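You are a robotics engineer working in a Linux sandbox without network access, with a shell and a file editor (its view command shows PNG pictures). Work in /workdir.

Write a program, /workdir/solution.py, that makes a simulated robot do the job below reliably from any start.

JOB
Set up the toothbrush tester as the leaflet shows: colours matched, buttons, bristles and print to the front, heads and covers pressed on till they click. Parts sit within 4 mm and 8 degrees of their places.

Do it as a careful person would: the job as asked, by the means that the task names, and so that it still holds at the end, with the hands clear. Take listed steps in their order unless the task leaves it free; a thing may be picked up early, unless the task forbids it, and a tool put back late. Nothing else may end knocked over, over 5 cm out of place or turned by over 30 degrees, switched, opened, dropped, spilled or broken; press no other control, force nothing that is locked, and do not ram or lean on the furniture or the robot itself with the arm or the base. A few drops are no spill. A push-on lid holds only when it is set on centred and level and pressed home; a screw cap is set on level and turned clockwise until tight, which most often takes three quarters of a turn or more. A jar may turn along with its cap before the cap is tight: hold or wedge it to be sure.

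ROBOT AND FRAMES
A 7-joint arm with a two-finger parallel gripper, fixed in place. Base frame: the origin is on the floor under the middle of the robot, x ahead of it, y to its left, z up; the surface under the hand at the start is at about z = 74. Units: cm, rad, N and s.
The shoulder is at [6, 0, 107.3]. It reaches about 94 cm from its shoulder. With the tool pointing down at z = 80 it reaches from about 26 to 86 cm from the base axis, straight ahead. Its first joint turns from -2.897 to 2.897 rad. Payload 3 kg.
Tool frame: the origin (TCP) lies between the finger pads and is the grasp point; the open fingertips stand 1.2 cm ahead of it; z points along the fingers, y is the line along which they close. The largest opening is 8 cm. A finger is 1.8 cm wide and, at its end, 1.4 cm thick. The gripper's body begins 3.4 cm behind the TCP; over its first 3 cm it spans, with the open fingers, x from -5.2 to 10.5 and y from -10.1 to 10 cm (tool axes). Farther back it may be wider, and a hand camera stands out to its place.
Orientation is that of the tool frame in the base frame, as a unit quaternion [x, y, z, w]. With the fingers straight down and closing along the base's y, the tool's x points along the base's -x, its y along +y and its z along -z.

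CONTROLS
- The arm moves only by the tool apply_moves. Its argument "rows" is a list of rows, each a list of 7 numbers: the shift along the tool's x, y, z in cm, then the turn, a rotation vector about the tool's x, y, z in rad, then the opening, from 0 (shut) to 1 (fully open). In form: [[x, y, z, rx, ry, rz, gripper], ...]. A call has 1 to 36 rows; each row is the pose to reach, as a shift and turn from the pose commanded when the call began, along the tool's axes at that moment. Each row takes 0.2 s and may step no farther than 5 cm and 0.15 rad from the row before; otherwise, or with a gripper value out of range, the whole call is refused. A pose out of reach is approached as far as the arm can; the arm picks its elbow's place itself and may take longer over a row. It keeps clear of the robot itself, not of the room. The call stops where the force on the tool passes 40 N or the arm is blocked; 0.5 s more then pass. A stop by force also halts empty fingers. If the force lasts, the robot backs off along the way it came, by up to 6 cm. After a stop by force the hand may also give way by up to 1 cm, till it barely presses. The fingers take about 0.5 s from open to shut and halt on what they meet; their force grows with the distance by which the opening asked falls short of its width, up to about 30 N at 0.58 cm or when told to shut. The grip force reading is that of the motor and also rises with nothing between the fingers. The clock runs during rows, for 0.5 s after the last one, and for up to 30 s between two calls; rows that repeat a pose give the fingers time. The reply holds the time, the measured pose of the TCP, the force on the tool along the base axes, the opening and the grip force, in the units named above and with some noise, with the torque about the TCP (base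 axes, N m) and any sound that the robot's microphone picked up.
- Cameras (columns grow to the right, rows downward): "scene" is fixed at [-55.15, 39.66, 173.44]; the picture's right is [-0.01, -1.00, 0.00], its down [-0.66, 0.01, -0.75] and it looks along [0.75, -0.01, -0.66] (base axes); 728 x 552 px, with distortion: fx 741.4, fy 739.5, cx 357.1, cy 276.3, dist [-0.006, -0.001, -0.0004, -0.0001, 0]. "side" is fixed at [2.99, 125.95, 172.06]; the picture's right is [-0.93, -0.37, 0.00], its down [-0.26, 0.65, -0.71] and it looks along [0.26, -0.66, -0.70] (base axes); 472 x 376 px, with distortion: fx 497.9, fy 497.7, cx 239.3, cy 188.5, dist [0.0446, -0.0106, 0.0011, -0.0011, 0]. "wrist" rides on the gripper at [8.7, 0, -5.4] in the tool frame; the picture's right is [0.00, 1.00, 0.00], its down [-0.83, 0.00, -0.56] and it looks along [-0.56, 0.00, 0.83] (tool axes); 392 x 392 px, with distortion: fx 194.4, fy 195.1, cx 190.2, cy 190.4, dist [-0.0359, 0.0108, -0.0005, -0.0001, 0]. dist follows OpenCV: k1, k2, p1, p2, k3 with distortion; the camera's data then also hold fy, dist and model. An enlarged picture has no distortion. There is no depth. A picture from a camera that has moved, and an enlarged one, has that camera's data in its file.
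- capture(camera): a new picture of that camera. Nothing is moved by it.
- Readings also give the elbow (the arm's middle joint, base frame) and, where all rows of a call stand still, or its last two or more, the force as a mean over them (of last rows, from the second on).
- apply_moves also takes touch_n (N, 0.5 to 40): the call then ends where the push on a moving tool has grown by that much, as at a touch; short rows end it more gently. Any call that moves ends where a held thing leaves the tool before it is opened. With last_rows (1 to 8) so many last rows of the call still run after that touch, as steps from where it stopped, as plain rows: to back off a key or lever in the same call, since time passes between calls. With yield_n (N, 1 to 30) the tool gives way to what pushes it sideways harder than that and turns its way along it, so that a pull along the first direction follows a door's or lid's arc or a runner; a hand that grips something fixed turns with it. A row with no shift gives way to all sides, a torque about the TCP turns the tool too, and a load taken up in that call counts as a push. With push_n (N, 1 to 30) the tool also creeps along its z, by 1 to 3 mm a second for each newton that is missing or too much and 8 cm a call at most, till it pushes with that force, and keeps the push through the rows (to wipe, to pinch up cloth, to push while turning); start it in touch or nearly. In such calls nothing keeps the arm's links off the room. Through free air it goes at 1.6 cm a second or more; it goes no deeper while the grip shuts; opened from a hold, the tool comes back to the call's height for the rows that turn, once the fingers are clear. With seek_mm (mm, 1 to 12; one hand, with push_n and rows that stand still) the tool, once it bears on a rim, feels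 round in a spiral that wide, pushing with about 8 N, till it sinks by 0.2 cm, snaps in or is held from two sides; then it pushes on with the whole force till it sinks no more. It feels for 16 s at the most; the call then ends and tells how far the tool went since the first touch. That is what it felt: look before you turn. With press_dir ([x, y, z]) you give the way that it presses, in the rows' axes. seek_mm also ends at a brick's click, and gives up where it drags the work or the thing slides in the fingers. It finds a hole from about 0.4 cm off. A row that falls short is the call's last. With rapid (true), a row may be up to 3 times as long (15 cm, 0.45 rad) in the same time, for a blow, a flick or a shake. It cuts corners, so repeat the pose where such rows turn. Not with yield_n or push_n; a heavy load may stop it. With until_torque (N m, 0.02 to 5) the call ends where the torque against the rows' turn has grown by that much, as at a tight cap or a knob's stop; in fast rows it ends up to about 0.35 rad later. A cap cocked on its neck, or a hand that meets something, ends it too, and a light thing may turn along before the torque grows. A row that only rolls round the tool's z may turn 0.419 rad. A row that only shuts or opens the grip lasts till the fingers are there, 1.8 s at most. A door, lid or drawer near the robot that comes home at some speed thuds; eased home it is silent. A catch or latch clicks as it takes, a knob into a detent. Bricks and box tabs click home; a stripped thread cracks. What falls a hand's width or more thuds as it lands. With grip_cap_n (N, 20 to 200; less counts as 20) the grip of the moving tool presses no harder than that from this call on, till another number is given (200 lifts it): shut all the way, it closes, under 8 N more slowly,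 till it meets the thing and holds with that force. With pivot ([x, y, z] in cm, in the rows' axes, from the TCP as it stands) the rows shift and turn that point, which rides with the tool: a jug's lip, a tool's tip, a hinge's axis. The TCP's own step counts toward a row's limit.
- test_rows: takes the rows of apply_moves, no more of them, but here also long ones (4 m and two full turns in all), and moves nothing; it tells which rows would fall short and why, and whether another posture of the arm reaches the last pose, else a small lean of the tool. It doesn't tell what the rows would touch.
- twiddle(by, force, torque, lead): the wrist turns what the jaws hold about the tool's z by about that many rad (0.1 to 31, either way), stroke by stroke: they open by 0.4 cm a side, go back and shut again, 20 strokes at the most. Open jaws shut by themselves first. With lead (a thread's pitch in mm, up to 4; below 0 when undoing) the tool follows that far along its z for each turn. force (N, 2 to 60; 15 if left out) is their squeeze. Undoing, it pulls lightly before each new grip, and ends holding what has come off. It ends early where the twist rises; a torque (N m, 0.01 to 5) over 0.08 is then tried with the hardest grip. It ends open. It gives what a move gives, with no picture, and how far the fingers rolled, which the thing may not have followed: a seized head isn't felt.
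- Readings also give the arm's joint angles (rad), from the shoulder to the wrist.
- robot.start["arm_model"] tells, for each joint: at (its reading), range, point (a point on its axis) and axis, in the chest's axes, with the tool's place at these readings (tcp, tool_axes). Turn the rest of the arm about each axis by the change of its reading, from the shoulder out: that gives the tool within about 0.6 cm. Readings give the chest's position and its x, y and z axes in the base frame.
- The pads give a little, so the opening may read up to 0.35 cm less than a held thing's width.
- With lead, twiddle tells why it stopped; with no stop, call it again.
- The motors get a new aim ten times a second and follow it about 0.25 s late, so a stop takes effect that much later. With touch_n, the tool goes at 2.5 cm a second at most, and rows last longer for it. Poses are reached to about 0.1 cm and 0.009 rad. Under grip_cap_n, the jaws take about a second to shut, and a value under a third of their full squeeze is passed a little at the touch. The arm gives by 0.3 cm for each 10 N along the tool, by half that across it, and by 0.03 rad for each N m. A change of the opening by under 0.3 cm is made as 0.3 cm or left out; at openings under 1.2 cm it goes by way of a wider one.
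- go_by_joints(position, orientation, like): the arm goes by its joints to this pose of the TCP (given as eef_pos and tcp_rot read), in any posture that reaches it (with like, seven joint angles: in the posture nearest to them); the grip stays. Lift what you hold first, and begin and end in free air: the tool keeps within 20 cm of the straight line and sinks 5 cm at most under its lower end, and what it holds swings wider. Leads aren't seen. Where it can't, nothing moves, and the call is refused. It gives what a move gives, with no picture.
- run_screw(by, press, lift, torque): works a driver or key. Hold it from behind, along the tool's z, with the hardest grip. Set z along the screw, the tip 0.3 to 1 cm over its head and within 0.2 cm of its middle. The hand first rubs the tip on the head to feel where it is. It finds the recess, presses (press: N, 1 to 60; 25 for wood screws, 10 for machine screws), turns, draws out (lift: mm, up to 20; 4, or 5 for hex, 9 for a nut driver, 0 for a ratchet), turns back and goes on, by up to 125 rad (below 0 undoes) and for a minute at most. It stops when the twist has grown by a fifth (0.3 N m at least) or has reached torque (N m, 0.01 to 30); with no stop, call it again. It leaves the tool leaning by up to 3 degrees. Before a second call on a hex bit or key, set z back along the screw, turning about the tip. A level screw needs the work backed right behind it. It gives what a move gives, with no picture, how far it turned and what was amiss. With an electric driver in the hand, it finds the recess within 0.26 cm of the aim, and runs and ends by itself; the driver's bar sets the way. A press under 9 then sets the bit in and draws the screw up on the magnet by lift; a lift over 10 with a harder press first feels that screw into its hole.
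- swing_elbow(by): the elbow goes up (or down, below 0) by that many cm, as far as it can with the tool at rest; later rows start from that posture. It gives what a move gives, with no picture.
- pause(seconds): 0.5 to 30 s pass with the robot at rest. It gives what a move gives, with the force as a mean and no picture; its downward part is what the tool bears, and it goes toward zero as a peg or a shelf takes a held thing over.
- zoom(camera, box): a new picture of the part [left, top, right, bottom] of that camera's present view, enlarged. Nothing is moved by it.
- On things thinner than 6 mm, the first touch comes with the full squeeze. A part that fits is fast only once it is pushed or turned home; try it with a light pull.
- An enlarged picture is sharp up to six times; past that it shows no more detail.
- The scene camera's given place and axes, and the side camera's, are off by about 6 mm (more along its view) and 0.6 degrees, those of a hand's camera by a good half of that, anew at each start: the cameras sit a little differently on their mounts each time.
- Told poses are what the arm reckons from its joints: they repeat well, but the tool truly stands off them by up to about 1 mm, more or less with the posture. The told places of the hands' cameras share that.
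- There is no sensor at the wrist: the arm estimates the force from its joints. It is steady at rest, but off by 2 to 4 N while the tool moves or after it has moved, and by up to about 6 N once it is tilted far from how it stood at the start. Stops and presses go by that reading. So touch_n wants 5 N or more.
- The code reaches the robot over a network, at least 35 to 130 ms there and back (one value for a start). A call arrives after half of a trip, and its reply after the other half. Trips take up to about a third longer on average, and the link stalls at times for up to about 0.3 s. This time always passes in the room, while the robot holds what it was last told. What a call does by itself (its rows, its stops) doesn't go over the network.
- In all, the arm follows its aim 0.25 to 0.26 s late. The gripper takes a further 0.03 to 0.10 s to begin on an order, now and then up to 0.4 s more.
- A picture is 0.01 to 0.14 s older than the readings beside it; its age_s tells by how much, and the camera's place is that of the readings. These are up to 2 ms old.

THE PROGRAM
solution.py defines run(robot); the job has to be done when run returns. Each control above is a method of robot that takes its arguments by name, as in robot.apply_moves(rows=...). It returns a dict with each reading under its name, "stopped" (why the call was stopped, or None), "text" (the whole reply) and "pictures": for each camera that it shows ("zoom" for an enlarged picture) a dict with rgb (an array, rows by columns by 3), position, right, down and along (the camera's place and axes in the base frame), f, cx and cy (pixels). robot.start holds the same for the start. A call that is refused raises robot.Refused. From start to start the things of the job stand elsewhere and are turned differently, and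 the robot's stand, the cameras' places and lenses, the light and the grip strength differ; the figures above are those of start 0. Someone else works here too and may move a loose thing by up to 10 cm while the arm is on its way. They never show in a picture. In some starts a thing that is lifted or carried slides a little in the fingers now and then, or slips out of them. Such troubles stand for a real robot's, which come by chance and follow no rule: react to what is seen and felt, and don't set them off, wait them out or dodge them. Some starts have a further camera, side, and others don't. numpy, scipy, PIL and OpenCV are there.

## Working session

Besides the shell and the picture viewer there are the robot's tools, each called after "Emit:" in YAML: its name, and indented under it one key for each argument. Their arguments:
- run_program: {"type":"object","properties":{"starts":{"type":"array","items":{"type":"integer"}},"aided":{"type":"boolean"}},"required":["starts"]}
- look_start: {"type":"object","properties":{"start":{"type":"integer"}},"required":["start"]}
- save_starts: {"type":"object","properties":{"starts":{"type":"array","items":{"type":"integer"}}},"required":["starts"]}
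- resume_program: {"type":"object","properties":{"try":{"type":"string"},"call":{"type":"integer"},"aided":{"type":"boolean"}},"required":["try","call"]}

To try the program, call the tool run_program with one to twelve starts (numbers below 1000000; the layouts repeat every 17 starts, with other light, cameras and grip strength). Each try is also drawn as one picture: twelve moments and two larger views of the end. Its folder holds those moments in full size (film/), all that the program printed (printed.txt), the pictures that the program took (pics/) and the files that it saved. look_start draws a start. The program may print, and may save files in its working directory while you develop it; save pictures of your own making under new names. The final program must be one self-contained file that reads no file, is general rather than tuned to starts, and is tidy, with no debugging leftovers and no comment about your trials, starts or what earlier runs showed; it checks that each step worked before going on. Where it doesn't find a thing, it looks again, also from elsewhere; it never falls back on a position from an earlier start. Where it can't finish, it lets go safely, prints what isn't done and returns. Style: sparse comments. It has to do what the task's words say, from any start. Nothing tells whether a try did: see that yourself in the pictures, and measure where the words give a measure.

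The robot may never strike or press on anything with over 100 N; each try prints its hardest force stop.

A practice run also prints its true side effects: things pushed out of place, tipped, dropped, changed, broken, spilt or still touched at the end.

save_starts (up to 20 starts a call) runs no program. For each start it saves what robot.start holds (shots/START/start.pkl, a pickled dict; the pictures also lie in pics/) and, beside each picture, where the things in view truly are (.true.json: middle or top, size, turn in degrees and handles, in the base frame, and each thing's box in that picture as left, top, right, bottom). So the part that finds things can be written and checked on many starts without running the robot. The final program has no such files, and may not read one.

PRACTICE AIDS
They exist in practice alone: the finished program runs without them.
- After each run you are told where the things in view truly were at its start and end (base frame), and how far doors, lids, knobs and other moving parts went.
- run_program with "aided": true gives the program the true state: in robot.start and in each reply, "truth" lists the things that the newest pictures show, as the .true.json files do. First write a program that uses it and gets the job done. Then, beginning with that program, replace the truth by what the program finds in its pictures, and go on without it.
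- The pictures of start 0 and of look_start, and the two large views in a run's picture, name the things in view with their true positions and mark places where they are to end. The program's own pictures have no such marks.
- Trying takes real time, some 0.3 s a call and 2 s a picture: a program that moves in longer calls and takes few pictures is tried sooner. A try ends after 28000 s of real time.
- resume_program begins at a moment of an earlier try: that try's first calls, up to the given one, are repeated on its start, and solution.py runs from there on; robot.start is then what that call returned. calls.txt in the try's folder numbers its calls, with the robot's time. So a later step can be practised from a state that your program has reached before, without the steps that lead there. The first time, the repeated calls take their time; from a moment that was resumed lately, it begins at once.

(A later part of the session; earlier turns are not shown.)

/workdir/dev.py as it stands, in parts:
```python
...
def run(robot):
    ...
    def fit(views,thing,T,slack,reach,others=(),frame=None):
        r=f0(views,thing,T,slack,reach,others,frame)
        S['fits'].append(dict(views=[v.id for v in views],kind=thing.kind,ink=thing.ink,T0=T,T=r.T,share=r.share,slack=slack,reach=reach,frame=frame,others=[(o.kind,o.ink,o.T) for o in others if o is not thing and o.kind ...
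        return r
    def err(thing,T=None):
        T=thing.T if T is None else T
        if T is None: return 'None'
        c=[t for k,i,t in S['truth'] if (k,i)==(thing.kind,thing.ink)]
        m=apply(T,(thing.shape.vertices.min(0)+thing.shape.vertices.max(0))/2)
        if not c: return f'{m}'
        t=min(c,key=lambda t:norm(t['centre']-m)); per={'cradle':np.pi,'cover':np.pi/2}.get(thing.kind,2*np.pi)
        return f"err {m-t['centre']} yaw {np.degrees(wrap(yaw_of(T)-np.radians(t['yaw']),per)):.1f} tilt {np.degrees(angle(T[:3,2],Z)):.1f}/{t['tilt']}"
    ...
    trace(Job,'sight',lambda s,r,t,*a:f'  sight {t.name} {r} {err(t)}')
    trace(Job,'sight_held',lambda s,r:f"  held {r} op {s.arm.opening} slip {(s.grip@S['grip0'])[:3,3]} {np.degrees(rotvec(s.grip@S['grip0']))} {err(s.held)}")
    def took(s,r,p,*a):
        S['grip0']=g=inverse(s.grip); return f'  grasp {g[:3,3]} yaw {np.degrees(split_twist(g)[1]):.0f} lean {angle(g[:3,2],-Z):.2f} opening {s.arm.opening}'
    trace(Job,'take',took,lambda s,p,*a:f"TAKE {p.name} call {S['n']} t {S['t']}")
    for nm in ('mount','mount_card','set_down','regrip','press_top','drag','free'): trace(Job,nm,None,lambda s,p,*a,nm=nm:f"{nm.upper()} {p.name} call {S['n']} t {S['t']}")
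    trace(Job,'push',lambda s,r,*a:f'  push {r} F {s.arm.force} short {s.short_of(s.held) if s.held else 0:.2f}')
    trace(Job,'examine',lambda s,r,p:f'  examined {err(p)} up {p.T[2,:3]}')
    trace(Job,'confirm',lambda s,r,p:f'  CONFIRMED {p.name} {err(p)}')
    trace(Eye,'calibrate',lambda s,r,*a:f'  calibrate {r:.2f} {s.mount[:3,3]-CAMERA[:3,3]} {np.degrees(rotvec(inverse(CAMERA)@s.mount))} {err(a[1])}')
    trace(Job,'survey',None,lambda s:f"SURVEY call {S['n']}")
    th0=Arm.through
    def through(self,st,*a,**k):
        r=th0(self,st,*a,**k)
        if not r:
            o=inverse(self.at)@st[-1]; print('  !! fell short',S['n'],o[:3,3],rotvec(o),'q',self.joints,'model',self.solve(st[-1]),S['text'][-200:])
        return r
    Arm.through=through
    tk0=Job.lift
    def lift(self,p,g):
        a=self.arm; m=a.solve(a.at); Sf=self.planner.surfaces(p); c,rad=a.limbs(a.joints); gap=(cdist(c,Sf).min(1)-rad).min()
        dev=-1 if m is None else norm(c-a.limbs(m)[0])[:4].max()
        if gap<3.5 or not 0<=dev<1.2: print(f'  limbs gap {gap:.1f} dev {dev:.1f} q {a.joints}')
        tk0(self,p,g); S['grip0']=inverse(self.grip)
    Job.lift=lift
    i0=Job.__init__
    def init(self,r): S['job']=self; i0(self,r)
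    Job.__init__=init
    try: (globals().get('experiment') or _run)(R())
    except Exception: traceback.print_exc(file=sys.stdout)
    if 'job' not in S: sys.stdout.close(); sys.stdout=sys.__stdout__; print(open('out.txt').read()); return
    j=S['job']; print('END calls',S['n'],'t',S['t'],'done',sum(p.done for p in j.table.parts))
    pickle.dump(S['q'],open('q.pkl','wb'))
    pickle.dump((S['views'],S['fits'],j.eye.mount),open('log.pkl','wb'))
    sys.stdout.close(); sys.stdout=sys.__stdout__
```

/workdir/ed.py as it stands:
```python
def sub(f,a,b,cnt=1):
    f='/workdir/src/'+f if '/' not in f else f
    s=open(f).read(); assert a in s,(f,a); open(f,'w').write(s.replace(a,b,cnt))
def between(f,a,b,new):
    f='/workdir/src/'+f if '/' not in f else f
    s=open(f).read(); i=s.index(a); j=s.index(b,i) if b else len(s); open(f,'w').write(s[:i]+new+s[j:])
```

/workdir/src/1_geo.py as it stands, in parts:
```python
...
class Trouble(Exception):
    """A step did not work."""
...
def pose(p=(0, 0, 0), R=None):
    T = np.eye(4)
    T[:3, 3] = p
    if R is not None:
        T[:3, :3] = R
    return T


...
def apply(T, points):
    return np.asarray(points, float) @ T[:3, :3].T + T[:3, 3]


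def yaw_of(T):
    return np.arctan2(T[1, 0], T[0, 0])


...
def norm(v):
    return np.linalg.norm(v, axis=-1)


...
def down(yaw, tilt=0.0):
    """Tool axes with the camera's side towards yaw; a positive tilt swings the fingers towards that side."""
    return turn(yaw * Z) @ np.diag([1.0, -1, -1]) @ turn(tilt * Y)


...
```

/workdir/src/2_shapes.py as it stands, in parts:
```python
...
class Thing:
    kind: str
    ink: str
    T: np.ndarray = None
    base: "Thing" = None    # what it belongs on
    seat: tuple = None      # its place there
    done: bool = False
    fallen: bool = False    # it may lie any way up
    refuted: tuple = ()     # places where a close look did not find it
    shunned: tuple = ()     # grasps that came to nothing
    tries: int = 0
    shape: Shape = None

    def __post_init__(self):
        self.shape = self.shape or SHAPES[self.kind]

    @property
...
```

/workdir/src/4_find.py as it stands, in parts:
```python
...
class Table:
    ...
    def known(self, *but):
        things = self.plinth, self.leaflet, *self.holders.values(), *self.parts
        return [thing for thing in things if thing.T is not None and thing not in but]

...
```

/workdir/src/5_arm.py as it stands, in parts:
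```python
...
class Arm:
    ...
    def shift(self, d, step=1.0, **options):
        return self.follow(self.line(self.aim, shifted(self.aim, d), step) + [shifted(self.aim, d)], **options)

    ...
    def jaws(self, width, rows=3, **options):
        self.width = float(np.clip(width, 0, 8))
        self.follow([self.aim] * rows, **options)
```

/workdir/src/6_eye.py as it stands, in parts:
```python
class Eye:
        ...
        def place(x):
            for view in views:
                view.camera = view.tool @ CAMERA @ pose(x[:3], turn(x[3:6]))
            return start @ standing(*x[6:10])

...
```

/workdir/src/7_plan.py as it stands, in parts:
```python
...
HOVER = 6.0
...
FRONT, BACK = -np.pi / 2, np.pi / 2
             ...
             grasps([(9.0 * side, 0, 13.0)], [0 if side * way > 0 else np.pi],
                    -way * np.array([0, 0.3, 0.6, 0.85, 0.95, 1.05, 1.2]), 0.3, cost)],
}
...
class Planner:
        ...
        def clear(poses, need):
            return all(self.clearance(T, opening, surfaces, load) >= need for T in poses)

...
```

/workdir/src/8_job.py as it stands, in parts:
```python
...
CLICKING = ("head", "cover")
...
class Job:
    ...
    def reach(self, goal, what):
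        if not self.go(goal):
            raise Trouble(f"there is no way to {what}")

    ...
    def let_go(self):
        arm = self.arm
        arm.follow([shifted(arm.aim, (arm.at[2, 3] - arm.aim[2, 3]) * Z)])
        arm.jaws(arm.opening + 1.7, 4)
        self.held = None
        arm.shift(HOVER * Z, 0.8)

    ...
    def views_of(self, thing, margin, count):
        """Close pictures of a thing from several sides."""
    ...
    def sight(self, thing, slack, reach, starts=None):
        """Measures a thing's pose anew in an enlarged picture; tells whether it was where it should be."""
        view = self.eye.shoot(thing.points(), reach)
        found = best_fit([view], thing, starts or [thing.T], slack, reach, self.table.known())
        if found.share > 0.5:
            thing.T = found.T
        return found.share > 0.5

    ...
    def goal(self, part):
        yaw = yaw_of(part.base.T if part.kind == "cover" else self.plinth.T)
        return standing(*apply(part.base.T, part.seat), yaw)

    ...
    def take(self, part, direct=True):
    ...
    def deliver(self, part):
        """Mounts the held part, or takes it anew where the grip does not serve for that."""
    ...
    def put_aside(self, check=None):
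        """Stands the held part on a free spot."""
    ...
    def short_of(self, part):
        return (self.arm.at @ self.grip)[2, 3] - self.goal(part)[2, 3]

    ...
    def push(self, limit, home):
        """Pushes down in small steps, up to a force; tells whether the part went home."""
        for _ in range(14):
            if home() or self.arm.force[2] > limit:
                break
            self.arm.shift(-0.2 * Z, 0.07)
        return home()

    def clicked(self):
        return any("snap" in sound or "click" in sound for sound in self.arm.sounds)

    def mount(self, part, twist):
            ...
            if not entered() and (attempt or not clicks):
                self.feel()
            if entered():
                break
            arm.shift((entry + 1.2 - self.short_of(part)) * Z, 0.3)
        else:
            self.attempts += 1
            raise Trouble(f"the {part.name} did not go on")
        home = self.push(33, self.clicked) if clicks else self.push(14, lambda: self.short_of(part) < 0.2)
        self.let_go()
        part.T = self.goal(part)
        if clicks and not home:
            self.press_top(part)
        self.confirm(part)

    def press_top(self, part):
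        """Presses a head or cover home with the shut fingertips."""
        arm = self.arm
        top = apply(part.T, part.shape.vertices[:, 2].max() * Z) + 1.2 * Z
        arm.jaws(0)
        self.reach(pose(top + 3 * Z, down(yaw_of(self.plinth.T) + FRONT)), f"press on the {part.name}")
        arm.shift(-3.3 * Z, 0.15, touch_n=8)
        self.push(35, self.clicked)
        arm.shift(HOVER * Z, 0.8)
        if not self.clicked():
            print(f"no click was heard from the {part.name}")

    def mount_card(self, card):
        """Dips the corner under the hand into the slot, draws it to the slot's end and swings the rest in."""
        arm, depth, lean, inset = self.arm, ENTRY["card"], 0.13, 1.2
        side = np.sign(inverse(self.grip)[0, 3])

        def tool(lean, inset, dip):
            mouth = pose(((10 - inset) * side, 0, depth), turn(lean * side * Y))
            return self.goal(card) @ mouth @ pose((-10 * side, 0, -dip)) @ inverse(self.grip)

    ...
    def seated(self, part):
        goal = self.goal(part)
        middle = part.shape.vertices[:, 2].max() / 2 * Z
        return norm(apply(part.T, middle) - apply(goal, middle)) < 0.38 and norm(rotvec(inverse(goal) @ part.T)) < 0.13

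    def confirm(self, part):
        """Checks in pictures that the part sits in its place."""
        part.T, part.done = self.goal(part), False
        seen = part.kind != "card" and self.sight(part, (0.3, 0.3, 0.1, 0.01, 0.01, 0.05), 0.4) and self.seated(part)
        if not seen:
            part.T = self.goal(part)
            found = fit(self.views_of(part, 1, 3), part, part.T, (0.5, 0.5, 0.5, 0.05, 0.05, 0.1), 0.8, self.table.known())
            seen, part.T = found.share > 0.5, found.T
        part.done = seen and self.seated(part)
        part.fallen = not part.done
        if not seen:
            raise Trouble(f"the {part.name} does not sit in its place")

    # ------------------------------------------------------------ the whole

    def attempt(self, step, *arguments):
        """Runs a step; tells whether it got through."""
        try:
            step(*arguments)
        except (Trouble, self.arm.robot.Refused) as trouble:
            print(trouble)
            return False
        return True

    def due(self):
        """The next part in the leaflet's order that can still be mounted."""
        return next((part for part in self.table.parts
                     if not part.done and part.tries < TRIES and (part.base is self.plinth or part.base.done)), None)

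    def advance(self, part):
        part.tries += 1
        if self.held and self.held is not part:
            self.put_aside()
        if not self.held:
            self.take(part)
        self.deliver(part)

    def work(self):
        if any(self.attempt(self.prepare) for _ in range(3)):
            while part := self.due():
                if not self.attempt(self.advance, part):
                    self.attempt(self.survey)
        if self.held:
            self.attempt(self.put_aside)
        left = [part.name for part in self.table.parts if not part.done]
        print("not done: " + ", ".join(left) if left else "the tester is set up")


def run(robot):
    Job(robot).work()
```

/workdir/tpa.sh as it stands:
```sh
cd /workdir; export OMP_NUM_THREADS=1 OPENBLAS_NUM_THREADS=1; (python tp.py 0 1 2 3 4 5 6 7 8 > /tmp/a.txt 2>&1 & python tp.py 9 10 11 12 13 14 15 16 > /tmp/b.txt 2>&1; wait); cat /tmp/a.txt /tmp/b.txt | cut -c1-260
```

```bash
cd /workdir; python - <<'E'
from ed import *
sub('7_plan.py','np.array([0, 0.3, 0.6, 0.85, 0.95, 1.05, 1.2])','np.array([0, 0.3, 0.6, 0.97, 1.08, 1.2])')
sub('8_job.py','''        home = self.push(33, self.clicked) if clicks else self.push(14, lambda: self.short_of(part) < 0.2)
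        self.let_go()
        part.T = self.goal(part)
        if clicks and not home:
            self.press_top(part)
        self.confirm(part)
''','''        if clicks:
            self.push(33, self.clicked)
            part.clicked = self.clicked()
        else:
            self.push(14, lambda: self.short_of(part) < 0.2)
        self.let_go()
        self.confirm(part)
''')
between('8_job.py','    def press_top','    def mount_card','''    def press_top(self, part):
        """Presses a head or cover home with the shut fingertips."""
        arm = self.arm
        top = apply(part.T, part.shape.vertices[:, 2].max() * Z)
        arm.jaws(0)
        self.reach(pose(top + 4.2 * Z, down(yaw_of(self.plinth.T) + FRONT)), f"press on the {part.name}")
        arm.sounds.clear()
        arm.shift(-4.5 * Z, 0.15, touch_n=8)
        self.push(45, self.clicked)
        part.clicked, firm = self.clicked(), arm.force[2] > 40
        arm.shift(HOVER * Z, 0.8)
        arm.jaws(4)
        self.confirm(part, firm)

''')
between('8_job.py','    def confirm','    # ------------------------------------------------------------ the whole','''    def confirm(self, part, pressed=False):
        """Checks in pictures that the part sits in its place."""
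        part.T, part.done, part.fallen = self.goal(part), False, True
        if part.kind == "card" or not (self.sight(part, (0.3, 0.3, 0.1, 0.01, 0.01, 0.05), 0.4) and self.seated(part)):
            part.T = self.goal(part)
            found = fit(self.views_of(part, 1, 3), part, part.T, (0.5, 0.5, 0.5, 0.05, 0.05, 0.1), 0.8, self.table.known())
            if found.share < 0.5:
                part.clicked = False
                raise Trouble(f"the {part.name} is not in its place")
            part.T = found.T
        part.done = part.clicked or self.seated(part) and (pressed or part.kind not in CLICKING)
        part.fallen = not part.done

    def perched(self, part):
        """Whether a head or cover is on its base, so that it only wants pressing."""
        return (part.kind in CLICKING and part.T is not None and not self.held
                and norm(part.T[:3, 3] - self.goal(part)[:3, 3]) < 1.2 and part.T[2, 2] > 0.97)

''')
between('8_job.py','    def attempt','    def due','''    def attempt(self, step, *arguments):
        """Runs a step; tells whether it got through."""
        try:
            step(*arguments)
        except (Trouble, self.arm.robot.Refused, ValueError, cv2.error) as trouble:
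            print(trouble)
            return False
        return True

''')
between('8_job.py','    def advance','def run(','''    def advance(self, part):
        part.tries += 1
        if self.held and self.held is not part:
            self.put_aside()
        if self.perched(part):
            return self.press_top(part)
        if not self.held:
            self.take(part)
        self.deliver(part)

    def work(self):
        if any(self.attempt(self.prepare) for _ in range(3)):
            while part := self.due():
                if not self.attempt(self.advance, part):
                    self.attempt(self.survey)
        for _ in range(3):
            if self.held and not self.attempt(self.put_aside):
                self.attempt(self.survey)
        left = [part.name for part in self.table.parts if not part.done]
        if left:
            self.attempt(self.withdraw)
        print("not done: " + ", ".join(left) if left else "the tester is set up")


''')
sub('2_shapes.py','''    done: bool = False
''','''    done: bool = False
    clicked: bool = False
''')
sub('/workdir/dev.py',"""            print(trouble)""" if False else "    i0=Job.__init__\n","""    at0=Job.attempt
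    def attempt(self,step,*a):
        def w(*a):
            try: step(*a)
            except (ValueError,cv2.error,robot.Refused): traceback.print_exc(file=sys.stdout); raise
        return at0(self,w,*a)
    Job.attempt=attempt
    i0=Job.__init__
""")
sub('/workdir/dev.py',"lambda s,r,p:f'  CONFIRMED {p.name} {err(p)}'","lambda s,r,p,*a:f'  {\"CONFIRMED\" if p.done else \"UNSEATED\"} {p.name} {err(p)}'")
E
sh mk.sh; sh tpa.sh
```

```text
0 24s scar[9,0.00] DOWN[-27.   9.] RE[9,0.97] | the tester is set up
1 32s scar[9,0.00] DOWN[-39.  -6.] RE[9,0.97] | the tester is set up
2 22s wcra gap2.6 scar[9,0.00] DOWN[-24.   9.] RE[9,0.97] | the tester is set up
3 35s wcra gap2.6 scar[9,0.00] DOWN[-30. -12.] RE[9,0.97] | the tester is set up
4 19s scar[9,0.97] gap2.6 | the tester is set up
5 27s scar[9,0.00] gap3.9 DOWN[  6. -15.] RE[9,0.97] | the tester is set up
6 26s tcov gap4.0 scar[9,0.00] DOWN[ 39. -12.] RE[9,0.97] | the tester is set up
7 33s scar[9,0.00] DOWN[-39.  -6.] RE[9,0.97] | the tester is set up
8 37s DOWN[-21. -12.] DOWN[ 39. -12.] DOWN[-12. -12.] wcra t0.55 gap3.2 DOWN[-39. -12.] scar[9,0.97] | the tester is set up
9 25s tcov gap3.3 scar[9,0.00] DOWN[ 36. -12.] RE[9,0.97] | the tester is set up
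10 21s FEWVIEWS tcov gap3.6 scar[9,0.97] | the tester is set up
11 26s bcov t0.50 gap2.9 scar[9,0.00] DOWN[ 24. -12.] RE[9,0.97] | the tester is set up
12 32s DRAGblack cover bcov gap3.7 scar[9,0.00] DOWN[-36.  12.] RE[9,0.97] | the tester is set up
13 29s scar[9,0.00!]s DOWN[-24. -12.] RE[9,0.97] | the tester is set up
14 27s phea gap4.0 scar[9,0.00] DOWN[-39.  -9.] RE[9,0.97] | the tester is set up
15 27s wcra gap2.9 tcov gap3.9 DRAGpink cover scar[9,0.00] DOWN[  6. -15.] RE[9,0.97] | the tester is set up
16 35s DOWN[-21. -12.] scar[-9,0.00!] DOWN[-21. -12.] RE[-9,0.97] | the tester is set up
```

Emit:
run_program:
  starts: [171,174,175,176,177,179,180,184,185,178,170,183]
  aided: true

```text
start 171: the program ran to its end; ended at 1145 s after 714 calls; force stops 0; side effects: tb black cover on the floor; picture: runs/022_start171/film.png
truly, at the start (base frame, cm): brush cradle middle [26.0, 39.2, 75.6], turned 178.0 degrees; teal toothbrush handle middle [25.7, 72.6, 82.0], turned -65.0 degrees; brush cradle middle [32.7, 31.5, 75.6], turned -11.0 degrees; pink toothbrush handle middle [28.3, 67.0, 82.0], turned -65.0 degrees; brush cradle middle [5.8, 75.8, 75.6], turned 61.0 degrees; black toothbrush handle middle [23.0, 78.2, 82.0], turned -65.0 degrees; back card middle [64.8, 40.4, 81.4], turned -42.0 degrees; teal brush head middle [55.1, 22.1, 78.7], turned -56.0 degrees; teal head cover middle [47.9, 19.5, 75.0], turned -46.0 degrees; pink brush head middle [49.0, 31.2, 78.7], turned -56.0 degrees; pink head cover middle [45.7, 14.5, 75.0], turned -27.0 degrees; black brush head middle [52.0, 26.6, 78.7], turned -56.0 degrees; black head cover middle [41.2, 22.1, 75.0], turned -47.0 degrees; head holder middle [52.1, 26.7, 75.3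], turned -56.0 degrees; tester plinth middle [39.9, 47.0, 75.5], turned -45.0 degrees; poster holder middle [64.8, 40.4, 75.3], turned -42.0 degrees
truly, at the end (base frame, cm): brush cradle middle [33.6, 51.7, 77.9], turned 135.0 degrees; teal toothbrush handle middle [33.6, 51.8, 85.9], turned -45.0 degrees; brush cradle middle [39.1, 46.2, 77.9], turned -45.0 degrees; pink toothbrush handle middle [39.1, 46.2, 85.9], turned -45.0 degrees; brush cradle middle [44.6, 40.7, 77.9], turned 135.0 degrees; black toothbrush handle middle [44.6, 40.7, 85.9], turned -46.0 degrees; back card middle [43.0, 50.1, 82.2], turned -45.0 degrees; teal brush head middle [33.5, 51.7, 95.0], turned -45.0 degrees; teal head cover middle [33.4, 51.6, 97.6], turned 135.0 degrees; pink brush head middle [39.1, 46.1, 95.0], turned -45.0 degrees; pink head cover middle [38.9, 46.0, 97.6], turned -135.0 degrees; black brush head middle [44.5, 40.6, 95.0], turned -45.0 degrees; black head cover middle [20.8, 35.7, 0.9], turned 139.0 degrees; tester plinth middle [39.9, 47.0, 75.5], turned -45.0 degrees

start 174: the program ran to its end; ended at 668 s after 394 calls; force stops 0; side effects: none; picture: runs/022_start174/film.png
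truly, at the start (base frame, cm): brush cradle middle [3.2, 56.3, 75.6], turned -7.0 degrees; teal toothbrush handle middle [12.3, 60.8, 82.0], turned -55.0 degrees; brush cradle middle [30.3, 30.6, 75.6], turned -149.0 degrees; pink toothbrush handle middle [15.9, 55.7, 82.0], turned -55.0 degrees; brush cradle middle [0.5, 76.6, 75.6], turned 164.0 degrees; black toothbrush handle middle [8.8, 65.9, 82.0], turned -55.0 degrees; back card middle [68.6, 27.5, 81.4], turned -52.0 degrees; teal brush head middle [57.1, 18.1, 78.7], turned -37.0 degrees; teal head cover middle [32.3, 19.3, 75.0], turned -42.0 degrees; pink brush head middle [48.3, 24.7, 78.7], turned -37.0 degrees; pink head cover middle [48.1, 14.4, 75.0], turned -139.0 degrees; black brush head middle [52.7, 21.4, 78.7], turned -37.0 degrees; black head cover middle [36.7, 16.6, 75.0], turned -13.0 degrees; tester plinth middle [36.4, 43.5, 75.5], turned -45.0 degrees; handle holder middle [12.3, 60.8, 75.7], turned -55.0 degrees
truly, at the end (base frame, cm): brush cradle middle [35.6, 42.7, 77.9], turned -45.0 degrees; teal toothbrush handle middle [30.1, 48.2, 85.9], turned -45.0 degrees; brush cradle middle [30.1, 48.2, 77.9], turned 135.0 degrees; pink toothbrush handle middle [35.6, 42.7, 85.9], turned -45.0 degrees; brush cradle middle [41.1, 37.2, 77.9], turned 135.0 degrees; black toothbrush handle middle [41.1, 37.2, 85.9], turned -45.0 degrees; back card middle [39.5, 46.6, 82.2], turned -45.0 degrees; teal brush head middle [30.0, 48.1, 95.0], turned -45.0 degrees; teal head cover middle [29.9, 48.0, 97.6], turned -45.0 degrees; pink brush head middle [35.5, 42.6, 95.0], turned -45.0 degrees; pink head cover middle [35.3, 42.5, 97.6], turned -135.0 degrees; black brush head middle [41.0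, 37.1, 95.0], turned -45.0 degrees; black head cover middle [40.8, 36.9, 97.6], turned -136.0 degrees; tester plinth middle [36.4, 43.5, 75.5], turned -45.0 degrees; leaflet middle [66.3, 58.5, 87.3], turned -33.0 degrees; head holder middle [52.8, 21.4, 75.3], turned -37.0 degrees

start 175: the program ran to its end; ended at 1137 s after 658 calls; force stops 0; side effects: none; picture: runs/022_start175/film.png
truly, at the start (base frame, cm): brush cradle middle [28.6, 43.5, 75.6], turned 115.0 degrees; teal toothbrush handle middle [29.3, 68.3, 82.0], turned -58.0 degrees; brush cradle middle [54.3, 62.2, 75.6], turned 39.0 degrees; pink toothbrush handle middle [32.6, 63.0, 82.0], turned -58.0 degrees; brush cradle middle [23.2, 53.9, 75.6], turned 82.0 degrees; black toothbrush handle middle [26.0, 73.5, 82.0], turned -58.0 degrees; back card middle [77.6, 29.0, 81.4], turned -56.0 degrees; teal brush head middle [64.4, 19.2, 78.7], turned -58.0 degrees; teal head cover middle [49.8, 30.0, 75.0], turned -26.0 degrees; pink brush head middle [58.6, 28.6, 78.7], turned -58.0 degrees; pink head cover middle [59.7, 15.2, 75.0], turned -20.0 degrees; black brush head middle [61.5, 23.9, 78.7], turned -58.0 degrees; black head cover middle [49.0, 24.8, 75.0], turned -49.0 degrees; head holder middle [61.6, 24.0, 75.3], turned -58.0 degrees
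truly, at the end (base frame, cm): brush cradle middle [51.7, 40.7, 77.9], turned 135.0 degrees; teal toothbrush handle middle [40.8, 51.7, 85.9], turned -45.0 degrees; brush cradle middle [40.7, 51.7, 77.9], turned 135.0 degrees; pink toothbrush handle middle [46.2, 46.3, 85.9], turned -45.0 degrees; brush cradle middle [46.2, 46.2, 77.9], turned 135.0 degrees; black toothbrush handle middle [51.7, 40.7, 85.9], turned -45.0 degrees; back card middle [50.1, 50.1, 82.2], turned -45.0 degrees; teal brush head middle [40.7, 51.6, 95.0], turned -45.0 degrees; teal head cover middle [45.5, 38.7, 74.9], turned 45.0 degrees; pink brush head middle [46.1, 46.2, 95.0], turned -45.0 degrees; pink head cover middle [46.0, 46.0, 97.6], turned -135.0 degrees; black brush head middle [51.6, 40.6, 95.0], turned -45.0 degrees; black head cover middle [51.5, 40.5, 97.6], turned -135.0 degrees; tester plinth middle [47.0, 47.0, 75.5], turned -45.0 degrees

start 176: the program ran to its end; ended at 597 s after 373 calls; force stops 0; side effects: none; picture: runs/022_start176/film.png
truly, at the start (base frame, cm): brush cradle middle [7.4, 61.0, 75.6], turned -22.0 degrees; teal toothbrush handle middle [23.4, 74.4, 82.0], turned -49.0 degrees; brush cradle middle [17.9, 44.2, 75.6], turned 169.0 degrees; pink toothbrush handle middle [27.5, 69.8, 82.0], turned -49.0 degrees; brush cradle middle [34.6, 30.2, 75.6], turned 159.0 degrees; black toothbrush handle middle [19.3, 79.1, 82.0], turned -49.0 degrees; back card middle [67.2, 30.1, 81.4], turned -39.0 degrees; teal brush head middle [62.2, 21.7, 78.7], turned -19.0 degrees; teal head cover middle [46.3, 31.1, 75.0], turned -75.0 degrees; pink brush head middle [51.8, 25.2, 78.7], turned -19.0 degrees; pink head cover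 middle [49.4, 17.3, 75.0], turned -140.0 degrees; black brush head middle [57.0, 23.4, 78.7], turned -19.0 degrees; black head cover middle [35.8, 23.4, 75.0], turned -20.0 degrees; tester plinth middle [39.9, 47.0, 75.5], turned -45.0 degrees; head holder middle [57.0, 23.6, 75.3], turned -19.0 degrees; poster holder middle [67.2, 30.1, 75.3], turned -39.0 degrees
truly, at the end (base frame, cm): brush cradle middle [44.6, 40.7, 77.9], turned -45.0 degrees; teal toothbrush handle middle [33.6, 51.8, 85.9], turned -45.0 degrees; brush cradle middle [33.6, 51.8, 77.9], turned 135.0 degrees; pink toothbrush handle middle [39.1, 46.2, 85.9], turned -45.0 degrees; brush cradle middle [39.1, 46.2, 77.9], turned 135.0 degrees; black toothbrush handle middle [44.6, 40.7, 85.9], turned -45.0 degrees; back card middle [43.0, 50.1, 82.2], turned -45.0 degrees; teal brush head middle [33.5, 51.7, 95.0], turned -45.0 degrees; teal head cover middle [33.4, 51.6, 97.6], turned -135.0 degrees; pink brush head middle [39.0, 46.1, 95.0], turned -45.0 degrees; pink head cover middle [38.9, 46.0, 97.6], turned -136.0 degrees; black brush head middle [44.6, 40.7, 95.0], turned -45.0 degrees; black head cover middle [44.4, 40.5, 97.6], turned -45.0 degrees; tester plinth middle [39.9, 47.0, 75.5], turned -45.0 degrees; leaflet middle [55.6, 75.5, 87.3], turned -37.0 degrees; handle holder middle [23.4, 74.4, 75.7], turned -49.0 degrees

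start 177: the program ran to its end; ended at 42 s after 27 calls; force stops 0; side effects: none; picture: runs/022_start177/film.png
truly, at the start (base frame, cm): brush cradle middle [20.8, 55.2, 75.6], turned -33.0 degrees; teal toothbrush handle middle [27.6, 74.1, 82.0], turned -48.0 degrees; brush cradle middle [42.9, 61.6, 75.6], turned -116.0 degrees; pink toothbrush handle middle [31.8, 69.4, 82.0], turned -48.0 degrees; brush cradle middle [26.4, 35.1, 75.6], turned -98.0 degrees; black toothbrush handle middle [23.5, 78.7, 82.0], turned -48.0 degrees; back card middle [69.8, 32.0, 81.4], turned -26.0 degrees; teal brush head middle [59.4, 23.3, 78.7], turned -49.0 degrees; teal head cover middle [42.0, 19.6, 75.0], turned -16.0 degrees; pink brush head middle [52.2, 31.6, 78.7], turned -49.0 degrees; pink head cover middle [66.4, 18.5, 75.0], turned -57.0 degrees; black brush head middle [55.8, 27.5, 78.7], turned -49.0 degrees; black head cover middle [45.4, 27.1, 75.0], turned -65.0 degrees
truly, at the end (base frame, cm): brush cradle middle [20.8, 55.2, 75.6], turned -33.0 degrees; teal toothbrush handle middle [27.6, 74.1, 82.0], turned -48.0 degrees; brush cradle middle [42.9, 61.6, 75.6], turned -116.0 degrees; pink toothbrush handle middle [31.8, 69.4, 82.0], turned -48.0 degrees; brush cradle middle [26.4, 35.1, 75.6], turned -98.0 degrees; black toothbrush handle middle [23.5, 78.7, 82.0], turned -48.0 degrees; back card middle [69.8, 32.0, 81.4], turned -26.0 degrees; teal brush head middle [59.4, 23.3, 78.7], turned -49.0 degrees; teal head cover middle [42.0, 19.6, 75.0], turned -16.0 degrees; pink brush head middle [52.2, 31.6, 78.7], turned -49.0 degrees; pink head cover middle [66.4, 18.5, 75.0], turned -57.0 degrees; black brush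 head middle [55.8, 27.5, 78.7], turned -49.0 degrees; black head cover middle [45.4, 27.1, 75.0], turned -65.0 degrees

start 179: the program ran to its end; ended at 693 s after 416 calls; force stops 0; side effects: none; picture: runs/022_start179/film.png
truly, at the start (base frame, cm): brush cradle middle [58.2, 2.1, 75.6], turned -127.0 degrees; teal toothbrush handle middle [52.7, -15.4, 82.0], turned -119.0 degrees; brush cradle middle [36.6, -14.7, 75.6], turned 108.0 degrees; pink toothbrush handle middle [49.7, -20.9, 82.0], turned -119.0 degrees; brush cradle middle [64.8, -29.3, 75.6], turned 52.0 degrees; black toothbrush handle middle [55.7, -10.0, 82.0], turned -119.0 degrees; back card middle [31.5, -63.3, 81.4], turned -137.0 degrees; teal brush head middle [15.5, -61.4, 78.7], turned -126.0 degrees; teal head cover middle [18.0, -36.9, 75.0], turned -104.0 degrees; pink brush head middle [22.0, -52.5, 78.7], turned -126.0 degrees; pink head cover middle [15.4, -47.5, 75.0], turned 25.0 degrees; black brush head middle [18.8, -57.0, 78.7], turned -126.0 degrees; black head cover middle [18.6, -28.4, 75.0], turned -13.0 degrees; tester plinth middle [36.4, -36.4, 75.5], turned -135.0 degrees; head holder middle [18.8, -57.1, 75.3], turned -126.0 degrees; poster holder middle [31.5, -63.3, 75.3], turned -137.0 degrees
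truly, at the end (base frame, cm): brush cradle middle [30.1, -41.1, 77.9], turned 45.0 degrees; teal toothbrush handle middle [41.1, -30.1, 85.9], turned -135.0 degrees; brush cradle middle [35.6, -35.6, 77.9], turned 45.0 degrees; pink toothbrush handle middle [35.6, -35.6, 85.9], turned -135.0 degrees; brush cradle middle [41.1, -30.1, 77.9], turned 45.0 degrees; black toothbrush handle middle [30.1, -41.1, 85.9], turned -135.0 degrees; back card middle [39.5, -39.5, 82.2], turned -135.0 degrees; teal brush head middle [41.1, -30.0, 95.0], turned -135.0 degrees; teal head cover middle [40.9, -29.9, 97.6], turned -135.0 degrees; pink brush head middle [35.5, -35.5, 95.0], turned -135.0 degrees; pink head cover middle [35.4, -35.4, 97.6], turned -45.0 degrees; black brush head middle [30.0, -41.0, 95.0], turned -135.0 degrees; black head cover middle [29.9, -40.9, 97.6], turned 46.0 degrees; tester plinth middle [36.4, -36.4, 75.5], turned -135.0 degrees; leaflet middle [65.4, -55.5, 87.3], turned -142.0 degrees; poster holder middle [31.5, -63.3, 75.3], turned -137.0 degrees

start 180: the program ran to its end; ended at 712 s after 433 calls; force stops 0; side effects: none; picture: runs/022_start180/film.png
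truly, at the start (base frame, cm): brush cradle middle [11.2, 62.0, 75.6], turned -68.0 degrees; teal toothbrush handle middle [17.5, 72.3, 82.0], turned -39.0 degrees; brush cradle middle [-3.7, 70.5, 75.6], turned 47.0 degrees; pink toothbrush handle middle [22.3, 68.4, 82.0], turned -39.0 degrees; brush cradle middle [20.1, 47.1, 75.6], turned 154.0 degrees; black toothbrush handle middle [12.6, 76.2, 82.0], turned -39.0 degrees; back card middle [61.7, 38.8, 81.4], turned -45.0 degrees; teal brush head middle [57.2, 27.9, 78.7], turned -42.0 degrees; teal head cover middle [43.0, 31.5, 75.0], turned -55.0 degrees; pink brush head middle [49.0, 35.2, 78.7], turned -42.0 degrees; pink head cover middle [51.3, 18.6, 75.0], turned -13.0 degrees; black brush head middle [53.1, 31.5, 78.7], turned -42.0 degrees; black head cover middle [38.3, 28.4, 75.0], turned 107.0 degrees; handle holder middle [17.5, 72.3, 75.7], turned -39.0 degrees; tester plinth middle [36.4, 50.6, 75.5], turned -45.0 degrees
truly, at the end (base frame, cm): brush cradle middle [35.6, 49.8, 77.9], turned -45.0 degrees; teal toothbrush handle middle [30.0, 55.3, 85.9], turned -45.0 degrees; brush cradle middle [41.1, 44.2, 77.9], turned -45.0 degrees; pink toothbrush handle middle [35.5, 49.8, 85.9], turned -45.0 degrees; brush cradle middle [30.1, 55.3, 77.9], turned 135.0 degrees; black toothbrush handle middle [41.1, 44.2, 85.9], turned -45.0 degrees; back card middle [39.9, 54.0, 82.2], turned -45.0 degrees; teal brush head middle [30.0, 55.2, 95.0], turned -45.0 degrees; teal head cover middle [29.8, 55.1, 97.6], turned 46.0 degrees; pink brush head middle [35.5, 49.7, 95.0], turned -44.0 degrees; pink head cover middle [35.3, 49.6, 97.6], turned -44.0 degrees; black brush head middle [41.0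, 44.1, 95.0], turned -45.0 degrees; black head cover middle [40.9, 44.0, 97.6], turned -45.0 degrees; tester plinth middle [36.4, 50.6, 75.5], turned -45.0 degrees; leaflet middle [53.1, 81.0, 87.3], turned -42.0 degrees; poster holder middle [61.7, 38.7, 75.3], turned -45.0 degrees

start 184: the program ran to its end; ended at 759 s after 434 calls; force stops 0; side effects: none; picture: runs/022_start184/film.png
truly, at the start (base frame, cm): brush cradle middle [38.2, -11.8, 75.6], turned -19.0 degrees; teal toothbrush handle middle [48.2, -26.5, 82.0], turned -171.0 degrees; brush cradle middle [40.2, -50.4, 75.6], turned -151.0 degrees; pink toothbrush handle middle [42.1, -27.4, 82.0], turned -171.0 degrees; brush cradle middle [48.2, -45.6, 75.6], turned -121.0 degrees; black toothbrush handle middle [54.3, -25.5, 82.0], turned -171.0 degrees; back card middle [16.1, -66.5, 81.4], turned -126.0 degrees; teal brush head middle [1.8, -60.2, 78.7], turned -150.0 degrees; teal head cover middle [-0.3, -51.4, 75.0], turned -169.0 degrees; pink brush head middle [11.3, -54.8, 78.7], turned -150.0 degrees; pink head cover middle [-1.3, -67.2, 75.0], turned -145.0 degrees; black brush head middle [6.6, -57.5, 78.7], turned -150.0 degrees; black head cover middle [10.3, -37.7, 75.0], turned -126.0 degrees; tester plinth middle [29.3, -43.5, 75.5], turned -135.0 degrees; handle holder middle [48.2, -26.5, 75.7], turned -171.0 degrees
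truly, at the end (base frame, cm): brush cradle middle [22.9, -48.2, 77.9], turned -135.0 degrees; teal toothbrush handle middle [34.1, -37.1, 85.9], turned -135.0 degrees; brush cradle middle [28.5, -42.7, 77.9], turned -135.0 degrees; pink toothbrush handle middle [28.5, -42.7, 85.9], turned -135.0 degrees; brush cradle middle [34.1, -37.1, 77.9], turned -135.0 degrees; black toothbrush handle middle [22.9, -48.1, 85.9], turned -135.0 degrees; back card middle [32.4, -46.6, 82.2], turned -135.0 degrees; teal brush head middle [34.0, -37.0, 95.0], turned -135.0 degrees; teal head cover middle [33.9, -36.9, 97.6], turned -45.0 degrees; pink brush head middle [28.4, -42.6, 95.0], turned -135.0 degrees; pink head cover middle [28.3, -42.4, 97.6], turned -135.0 degrees; black brush head middle [22.8, -48.0, 95.0], turned -135.0 degrees; black head cover middle [22.7, -47.9, 97.6], turned 135.0 degrees; tester plinth middle [29.3, -43.5, 75.5], turned -135.0 degrees; leaflet middle [45.9, -74.5, 87.3], turned -125.0 degrees; poster holder middle [16.1, -66.5, 75.3], turned -126.0 degrees

start 185: the program ran to its end; ended at 1366 s after 786 calls; force stops 0; side effects: tb pink handle on the floor; picture: runs/022_start185/film.png
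truly, at the start (base frame, cm): brush cradle middle [19.3, 59.6, 75.6], turned -54.0 degrees; teal toothbrush handle middle [28.8, 66.9, 82.0], turned -40.0 degrees; brush cradle middle [38.4, 69.6, 75.6], turned 24.0 degrees; pink toothbrush handle middle [33.6, 63.0, 82.0], turned -40.0 degrees; brush cradle middle [26.1, 48.5, 75.6], turned 124.0 degrees; black toothbrush handle middle [24.1, 70.9, 82.0], turned -40.0 degrees; back card middle [73.9, 28.1, 81.4], turned -54.0 degrees; teal brush head middle [66.6, 22.0, 78.7], turned -42.0 degrees; teal head cover middle [53.1, 18.6, 75.0], turned 141.0 degrees; pink brush head middle [58.4, 29.3, 78.7], turned -42.0 degrees; pink head cover middle [70.6, 17.6, 75.0], turned -30.0 degrees; black brush head middle [62.5, 25.7, 78.7], turned -42.0 degrees; black head cover middle [48.3, 19.5, 75.0], turned -69.0 degrees; head holder middle [62.5, 25.7, 75.3], turned -42.0 degrees
truly, at the end (base frame, cm): brush cradle middle [51.7, 40.7, 77.9], turned -45.0 degrees; teal toothbrush handle middle [40.7, 51.8, 85.9], turned -45.0 degrees; brush cradle middle [40.7, 51.7, 77.9], turned -45.0 degrees; pink toothbrush handle middle [30.7, 8.5, 1.4], turned 91.0 degrees; brush cradle middle [46.2, 46.2, 77.9], turned 135.0 degrees; black toothbrush handle middle [51.7, 40.7, 85.9], turned -45.0 degrees; back card middle [50.5, 50.4, 82.2], turned -45.0 degrees; teal brush head middle [40.6, 51.7, 95.0], turned -45.0 degrees; teal head cover middle [40.5, 51.5, 97.6], turned 135.0 degrees; pink brush head middle [58.3, 29.3, 78.7], turned -42.0 degrees; pink head cover middle [70.6, 17.6, 75.0], turned -30.0 degrees; black brush head middle [51.6, 40.6, 95.0], turned -47.0 degrees; black head cover middle [51.5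, 40.5, 97.6], turned -136.0 degrees; tester plinth middle [47.0, 47.0, 75.5], turned -45.0 degrees

start 178: the program ran to its end; ended at 802 s after 456 calls; force stops 0; side effects: none; picture: runs/022_start178/film.png
truly, at the start (base frame, cm): brush cradle middle [28.8, 40.4, 75.6], turned -111.0 degrees; teal toothbrush handle middle [22.8, 66.7, 82.0], turned -24.0 degrees; brush cradle middle [7.1, 66.7, 75.6], turned 52.0 degrees; pink toothbrush handle middle [28.5, 64.2, 82.0], turned -24.0 degrees; brush cradle middle [33.3, 83.9, 75.6], turned -123.0 degrees; black toothbrush handle middle [17.1, 69.2, 82.0], turned -24.0 degrees; back card middle [67.2, 30.0, 81.4], turned -63.0 degrees; teal brush head middle [57.5, 22.8, 78.7], turned -37.0 degrees; teal head cover middle [40.6, 19.5, 75.0], turned -27.0 degrees; pink brush head middle [48.7, 29.5, 78.7], turned -37.0 degrees; pink head cover middle [46.5, 12.7, 75.0], turned -163.0 degrees; black brush head middle [53.1, 26.1, 78.7], turned -37.0 degrees; black head cover middle [43.9, 24.6, 75.0], turned -67.0 degrees; tester plinth middle [40.0, 47.0, 75.5], turned -45.0 degrees; head holder middle [53.1, 26.2, 75.3], turned -37.0 degrees
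truly, at the end (base frame, cm): brush cradle middle [33.6, 51.7, 77.9], turned -45.0 degrees; teal toothbrush handle middle [33.5, 51.7, 85.9], turned -45.0 degrees; brush cradle middle [44.6, 40.7, 77.9], turned -45.0 degrees; pink toothbrush handle middle [39.1, 46.2, 85.9], turned -45.0 degrees; brush cradle middle [39.1, 46.2, 77.9], turned -45.0 degrees; black toothbrush handle middle [44.6, 40.8, 85.9], turned -45.0 degrees; back card middle [43.4, 50.4, 82.2], turned -45.0 degrees; teal brush head middle [33.5, 51.7, 95.0], turned -45.0 degrees; teal head cover middle [33.3, 51.5, 97.6], turned -135.0 degrees; pink brush head middle [39.0, 46.2, 95.0], turned -45.0 degrees; pink head cover middle [38.9, 46.0, 97.6], turned 45.0 degrees; black brush head middle [44.5, 40.7, 95.0], turned -45.0 degrees; black head cover middle [44.4, 40.5, 97.6], turned -45.0 degrees; tester plinth middle [40.0, 47.0, 75.5], turned -45.0 degrees; leaflet middle [60.5, 70.5, 87.3], turned -41.0 degrees; handle holder middle [22.8, 66.7, 75.7], turned -24.0 degrees

start 170: the program ran to its end; ended at 1393 s after 851 calls; force stops 0; side effects: tb teal cover on the floor; picture: runs/022_start170/film.png
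truly, at the start (base frame, cm): brush cradle middle [19.9, 72.7, 75.6], turned 100.0 degrees; teal toothbrush handle middle [16.9, 53.7, 82.0], turned -41.0 degrees; brush cradle middle [27.2, 28.5, 75.6], turned -135.0 degrees; pink toothbrush handle middle [21.6, 49.6, 82.0], turned -41.0 degrees; brush cradle middle [14.1, 39.4, 75.6], turned -120.0 degrees; black toothbrush handle middle [12.2, 57.8, 82.0], turned -41.0 degrees; back card middle [68.6, 30.7, 81.4], turned -39.0 degrees; teal brush head middle [58.0, 12.2, 78.7], turned -44.0 degrees; teal head cover middle [49.8, 9.8, 75.0], turned 73.0 degrees; pink brush head middle [50.0, 19.8, 78.7], turned -44.0 degrees; pink head cover middle [62.7, 8.4, 75.0], turned -60.0 degrees; black brush head middle [54.0, 16.0, 78.7], turned -44.0 degrees; black head cover middle [36.6, 16.0, 75.0], turned -72.0 degrees; handle holder middle [16.9, 53.7, 75.7], turned -41.0 degrees
truly, at the end (base frame, cm):

start 183: the program ran to its end; ended at 765 s after 440 calls; force stops 0; side effects: none; picture: runs/022_start183/film.png
truly, at the start (base frame, cm): brush cradle middle [18.6, 55.3, 75.6], turned -180.0 degrees; teal toothbrush handle middle [41.3, 63.8, 82.0], turned -45.0 degrees; brush cradle middle [18.3, 65.6, 75.6], turned -47.0 degrees; pink toothbrush handle middle [45.7, 59.4, 82.0], turned -45.0 degrees; brush cradle middle [56.9, 53.8, 75.6], turned -109.0 degrees; black toothbrush handle middle [36.9, 68.2, 82.0], turned -45.0 degrees; back card middle [81.7, 27.2, 81.4], turned -73.0 degrees; teal brush head middle [72.4, 16.7, 78.7], turned -49.0 degrees; teal head cover middle [54.0, 12.2, 75.0], turned -79.0 degrees; pink brush head middle [65.1, 25.0, 78.7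], turned -49.0 degrees; pink head cover middle [64.2, 2.7, 75.0], turned -16.0 degrees; black brush head middle [68.7, 20.9, 78.7], turned -49.0 degrees; black head cover middle [56.2, 24.3, 75.0], turned -25.0 degrees; tester plinth middle [54.1, 40.0, 75.5], turned -45.0 degrees; head holder middle [68.8, 20.9, 75.3], turned -49.0 degrees
truly, at the end (base frame, cm): brush cradle middle [58.8, 33.6, 77.9], turned -45.0 degrees; teal toothbrush handle middle [47.8, 44.6, 85.9], turned -45.0 degrees; brush cradle middle [53.2, 39.1, 77.9], turned -45.0 degrees; pink toothbrush handle middle [53.2, 39.1, 85.9], turned -45.0 degrees; brush cradle middle [47.8, 44.6, 77.9], turned 135.0 degrees; black toothbrush handle middle [58.9, 33.6, 85.9], turned -45.0 degrees; back card middle [57.2, 43.0, 82.2], turned -45.0 degrees; teal brush head middle [47.7, 44.5, 95.0], turned -45.0 degrees; teal head cover middle [47.6, 44.4, 97.6], turned -134.0 degrees; pink brush head middle [53.1, 39.0, 95.0], turned -45.0 degrees; pink head cover middle [53.0, 38.9, 97.6], turned -45.0 degrees; black brush head middle [58.8, 33.5, 95.0], turned -45.0 degrees; black head cover middle [58.6, 33.4, 97.6], turned -45.0 degrees; tester plinth middle [54.1, 39.9, 75.5], turned -45.0 degrees; leaflet middle [76.6, 64.6, 87.3], turned -41.0 degrees; handle holder middle [41.3, 63.8, 75.7], turned -45.0 degrees
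```

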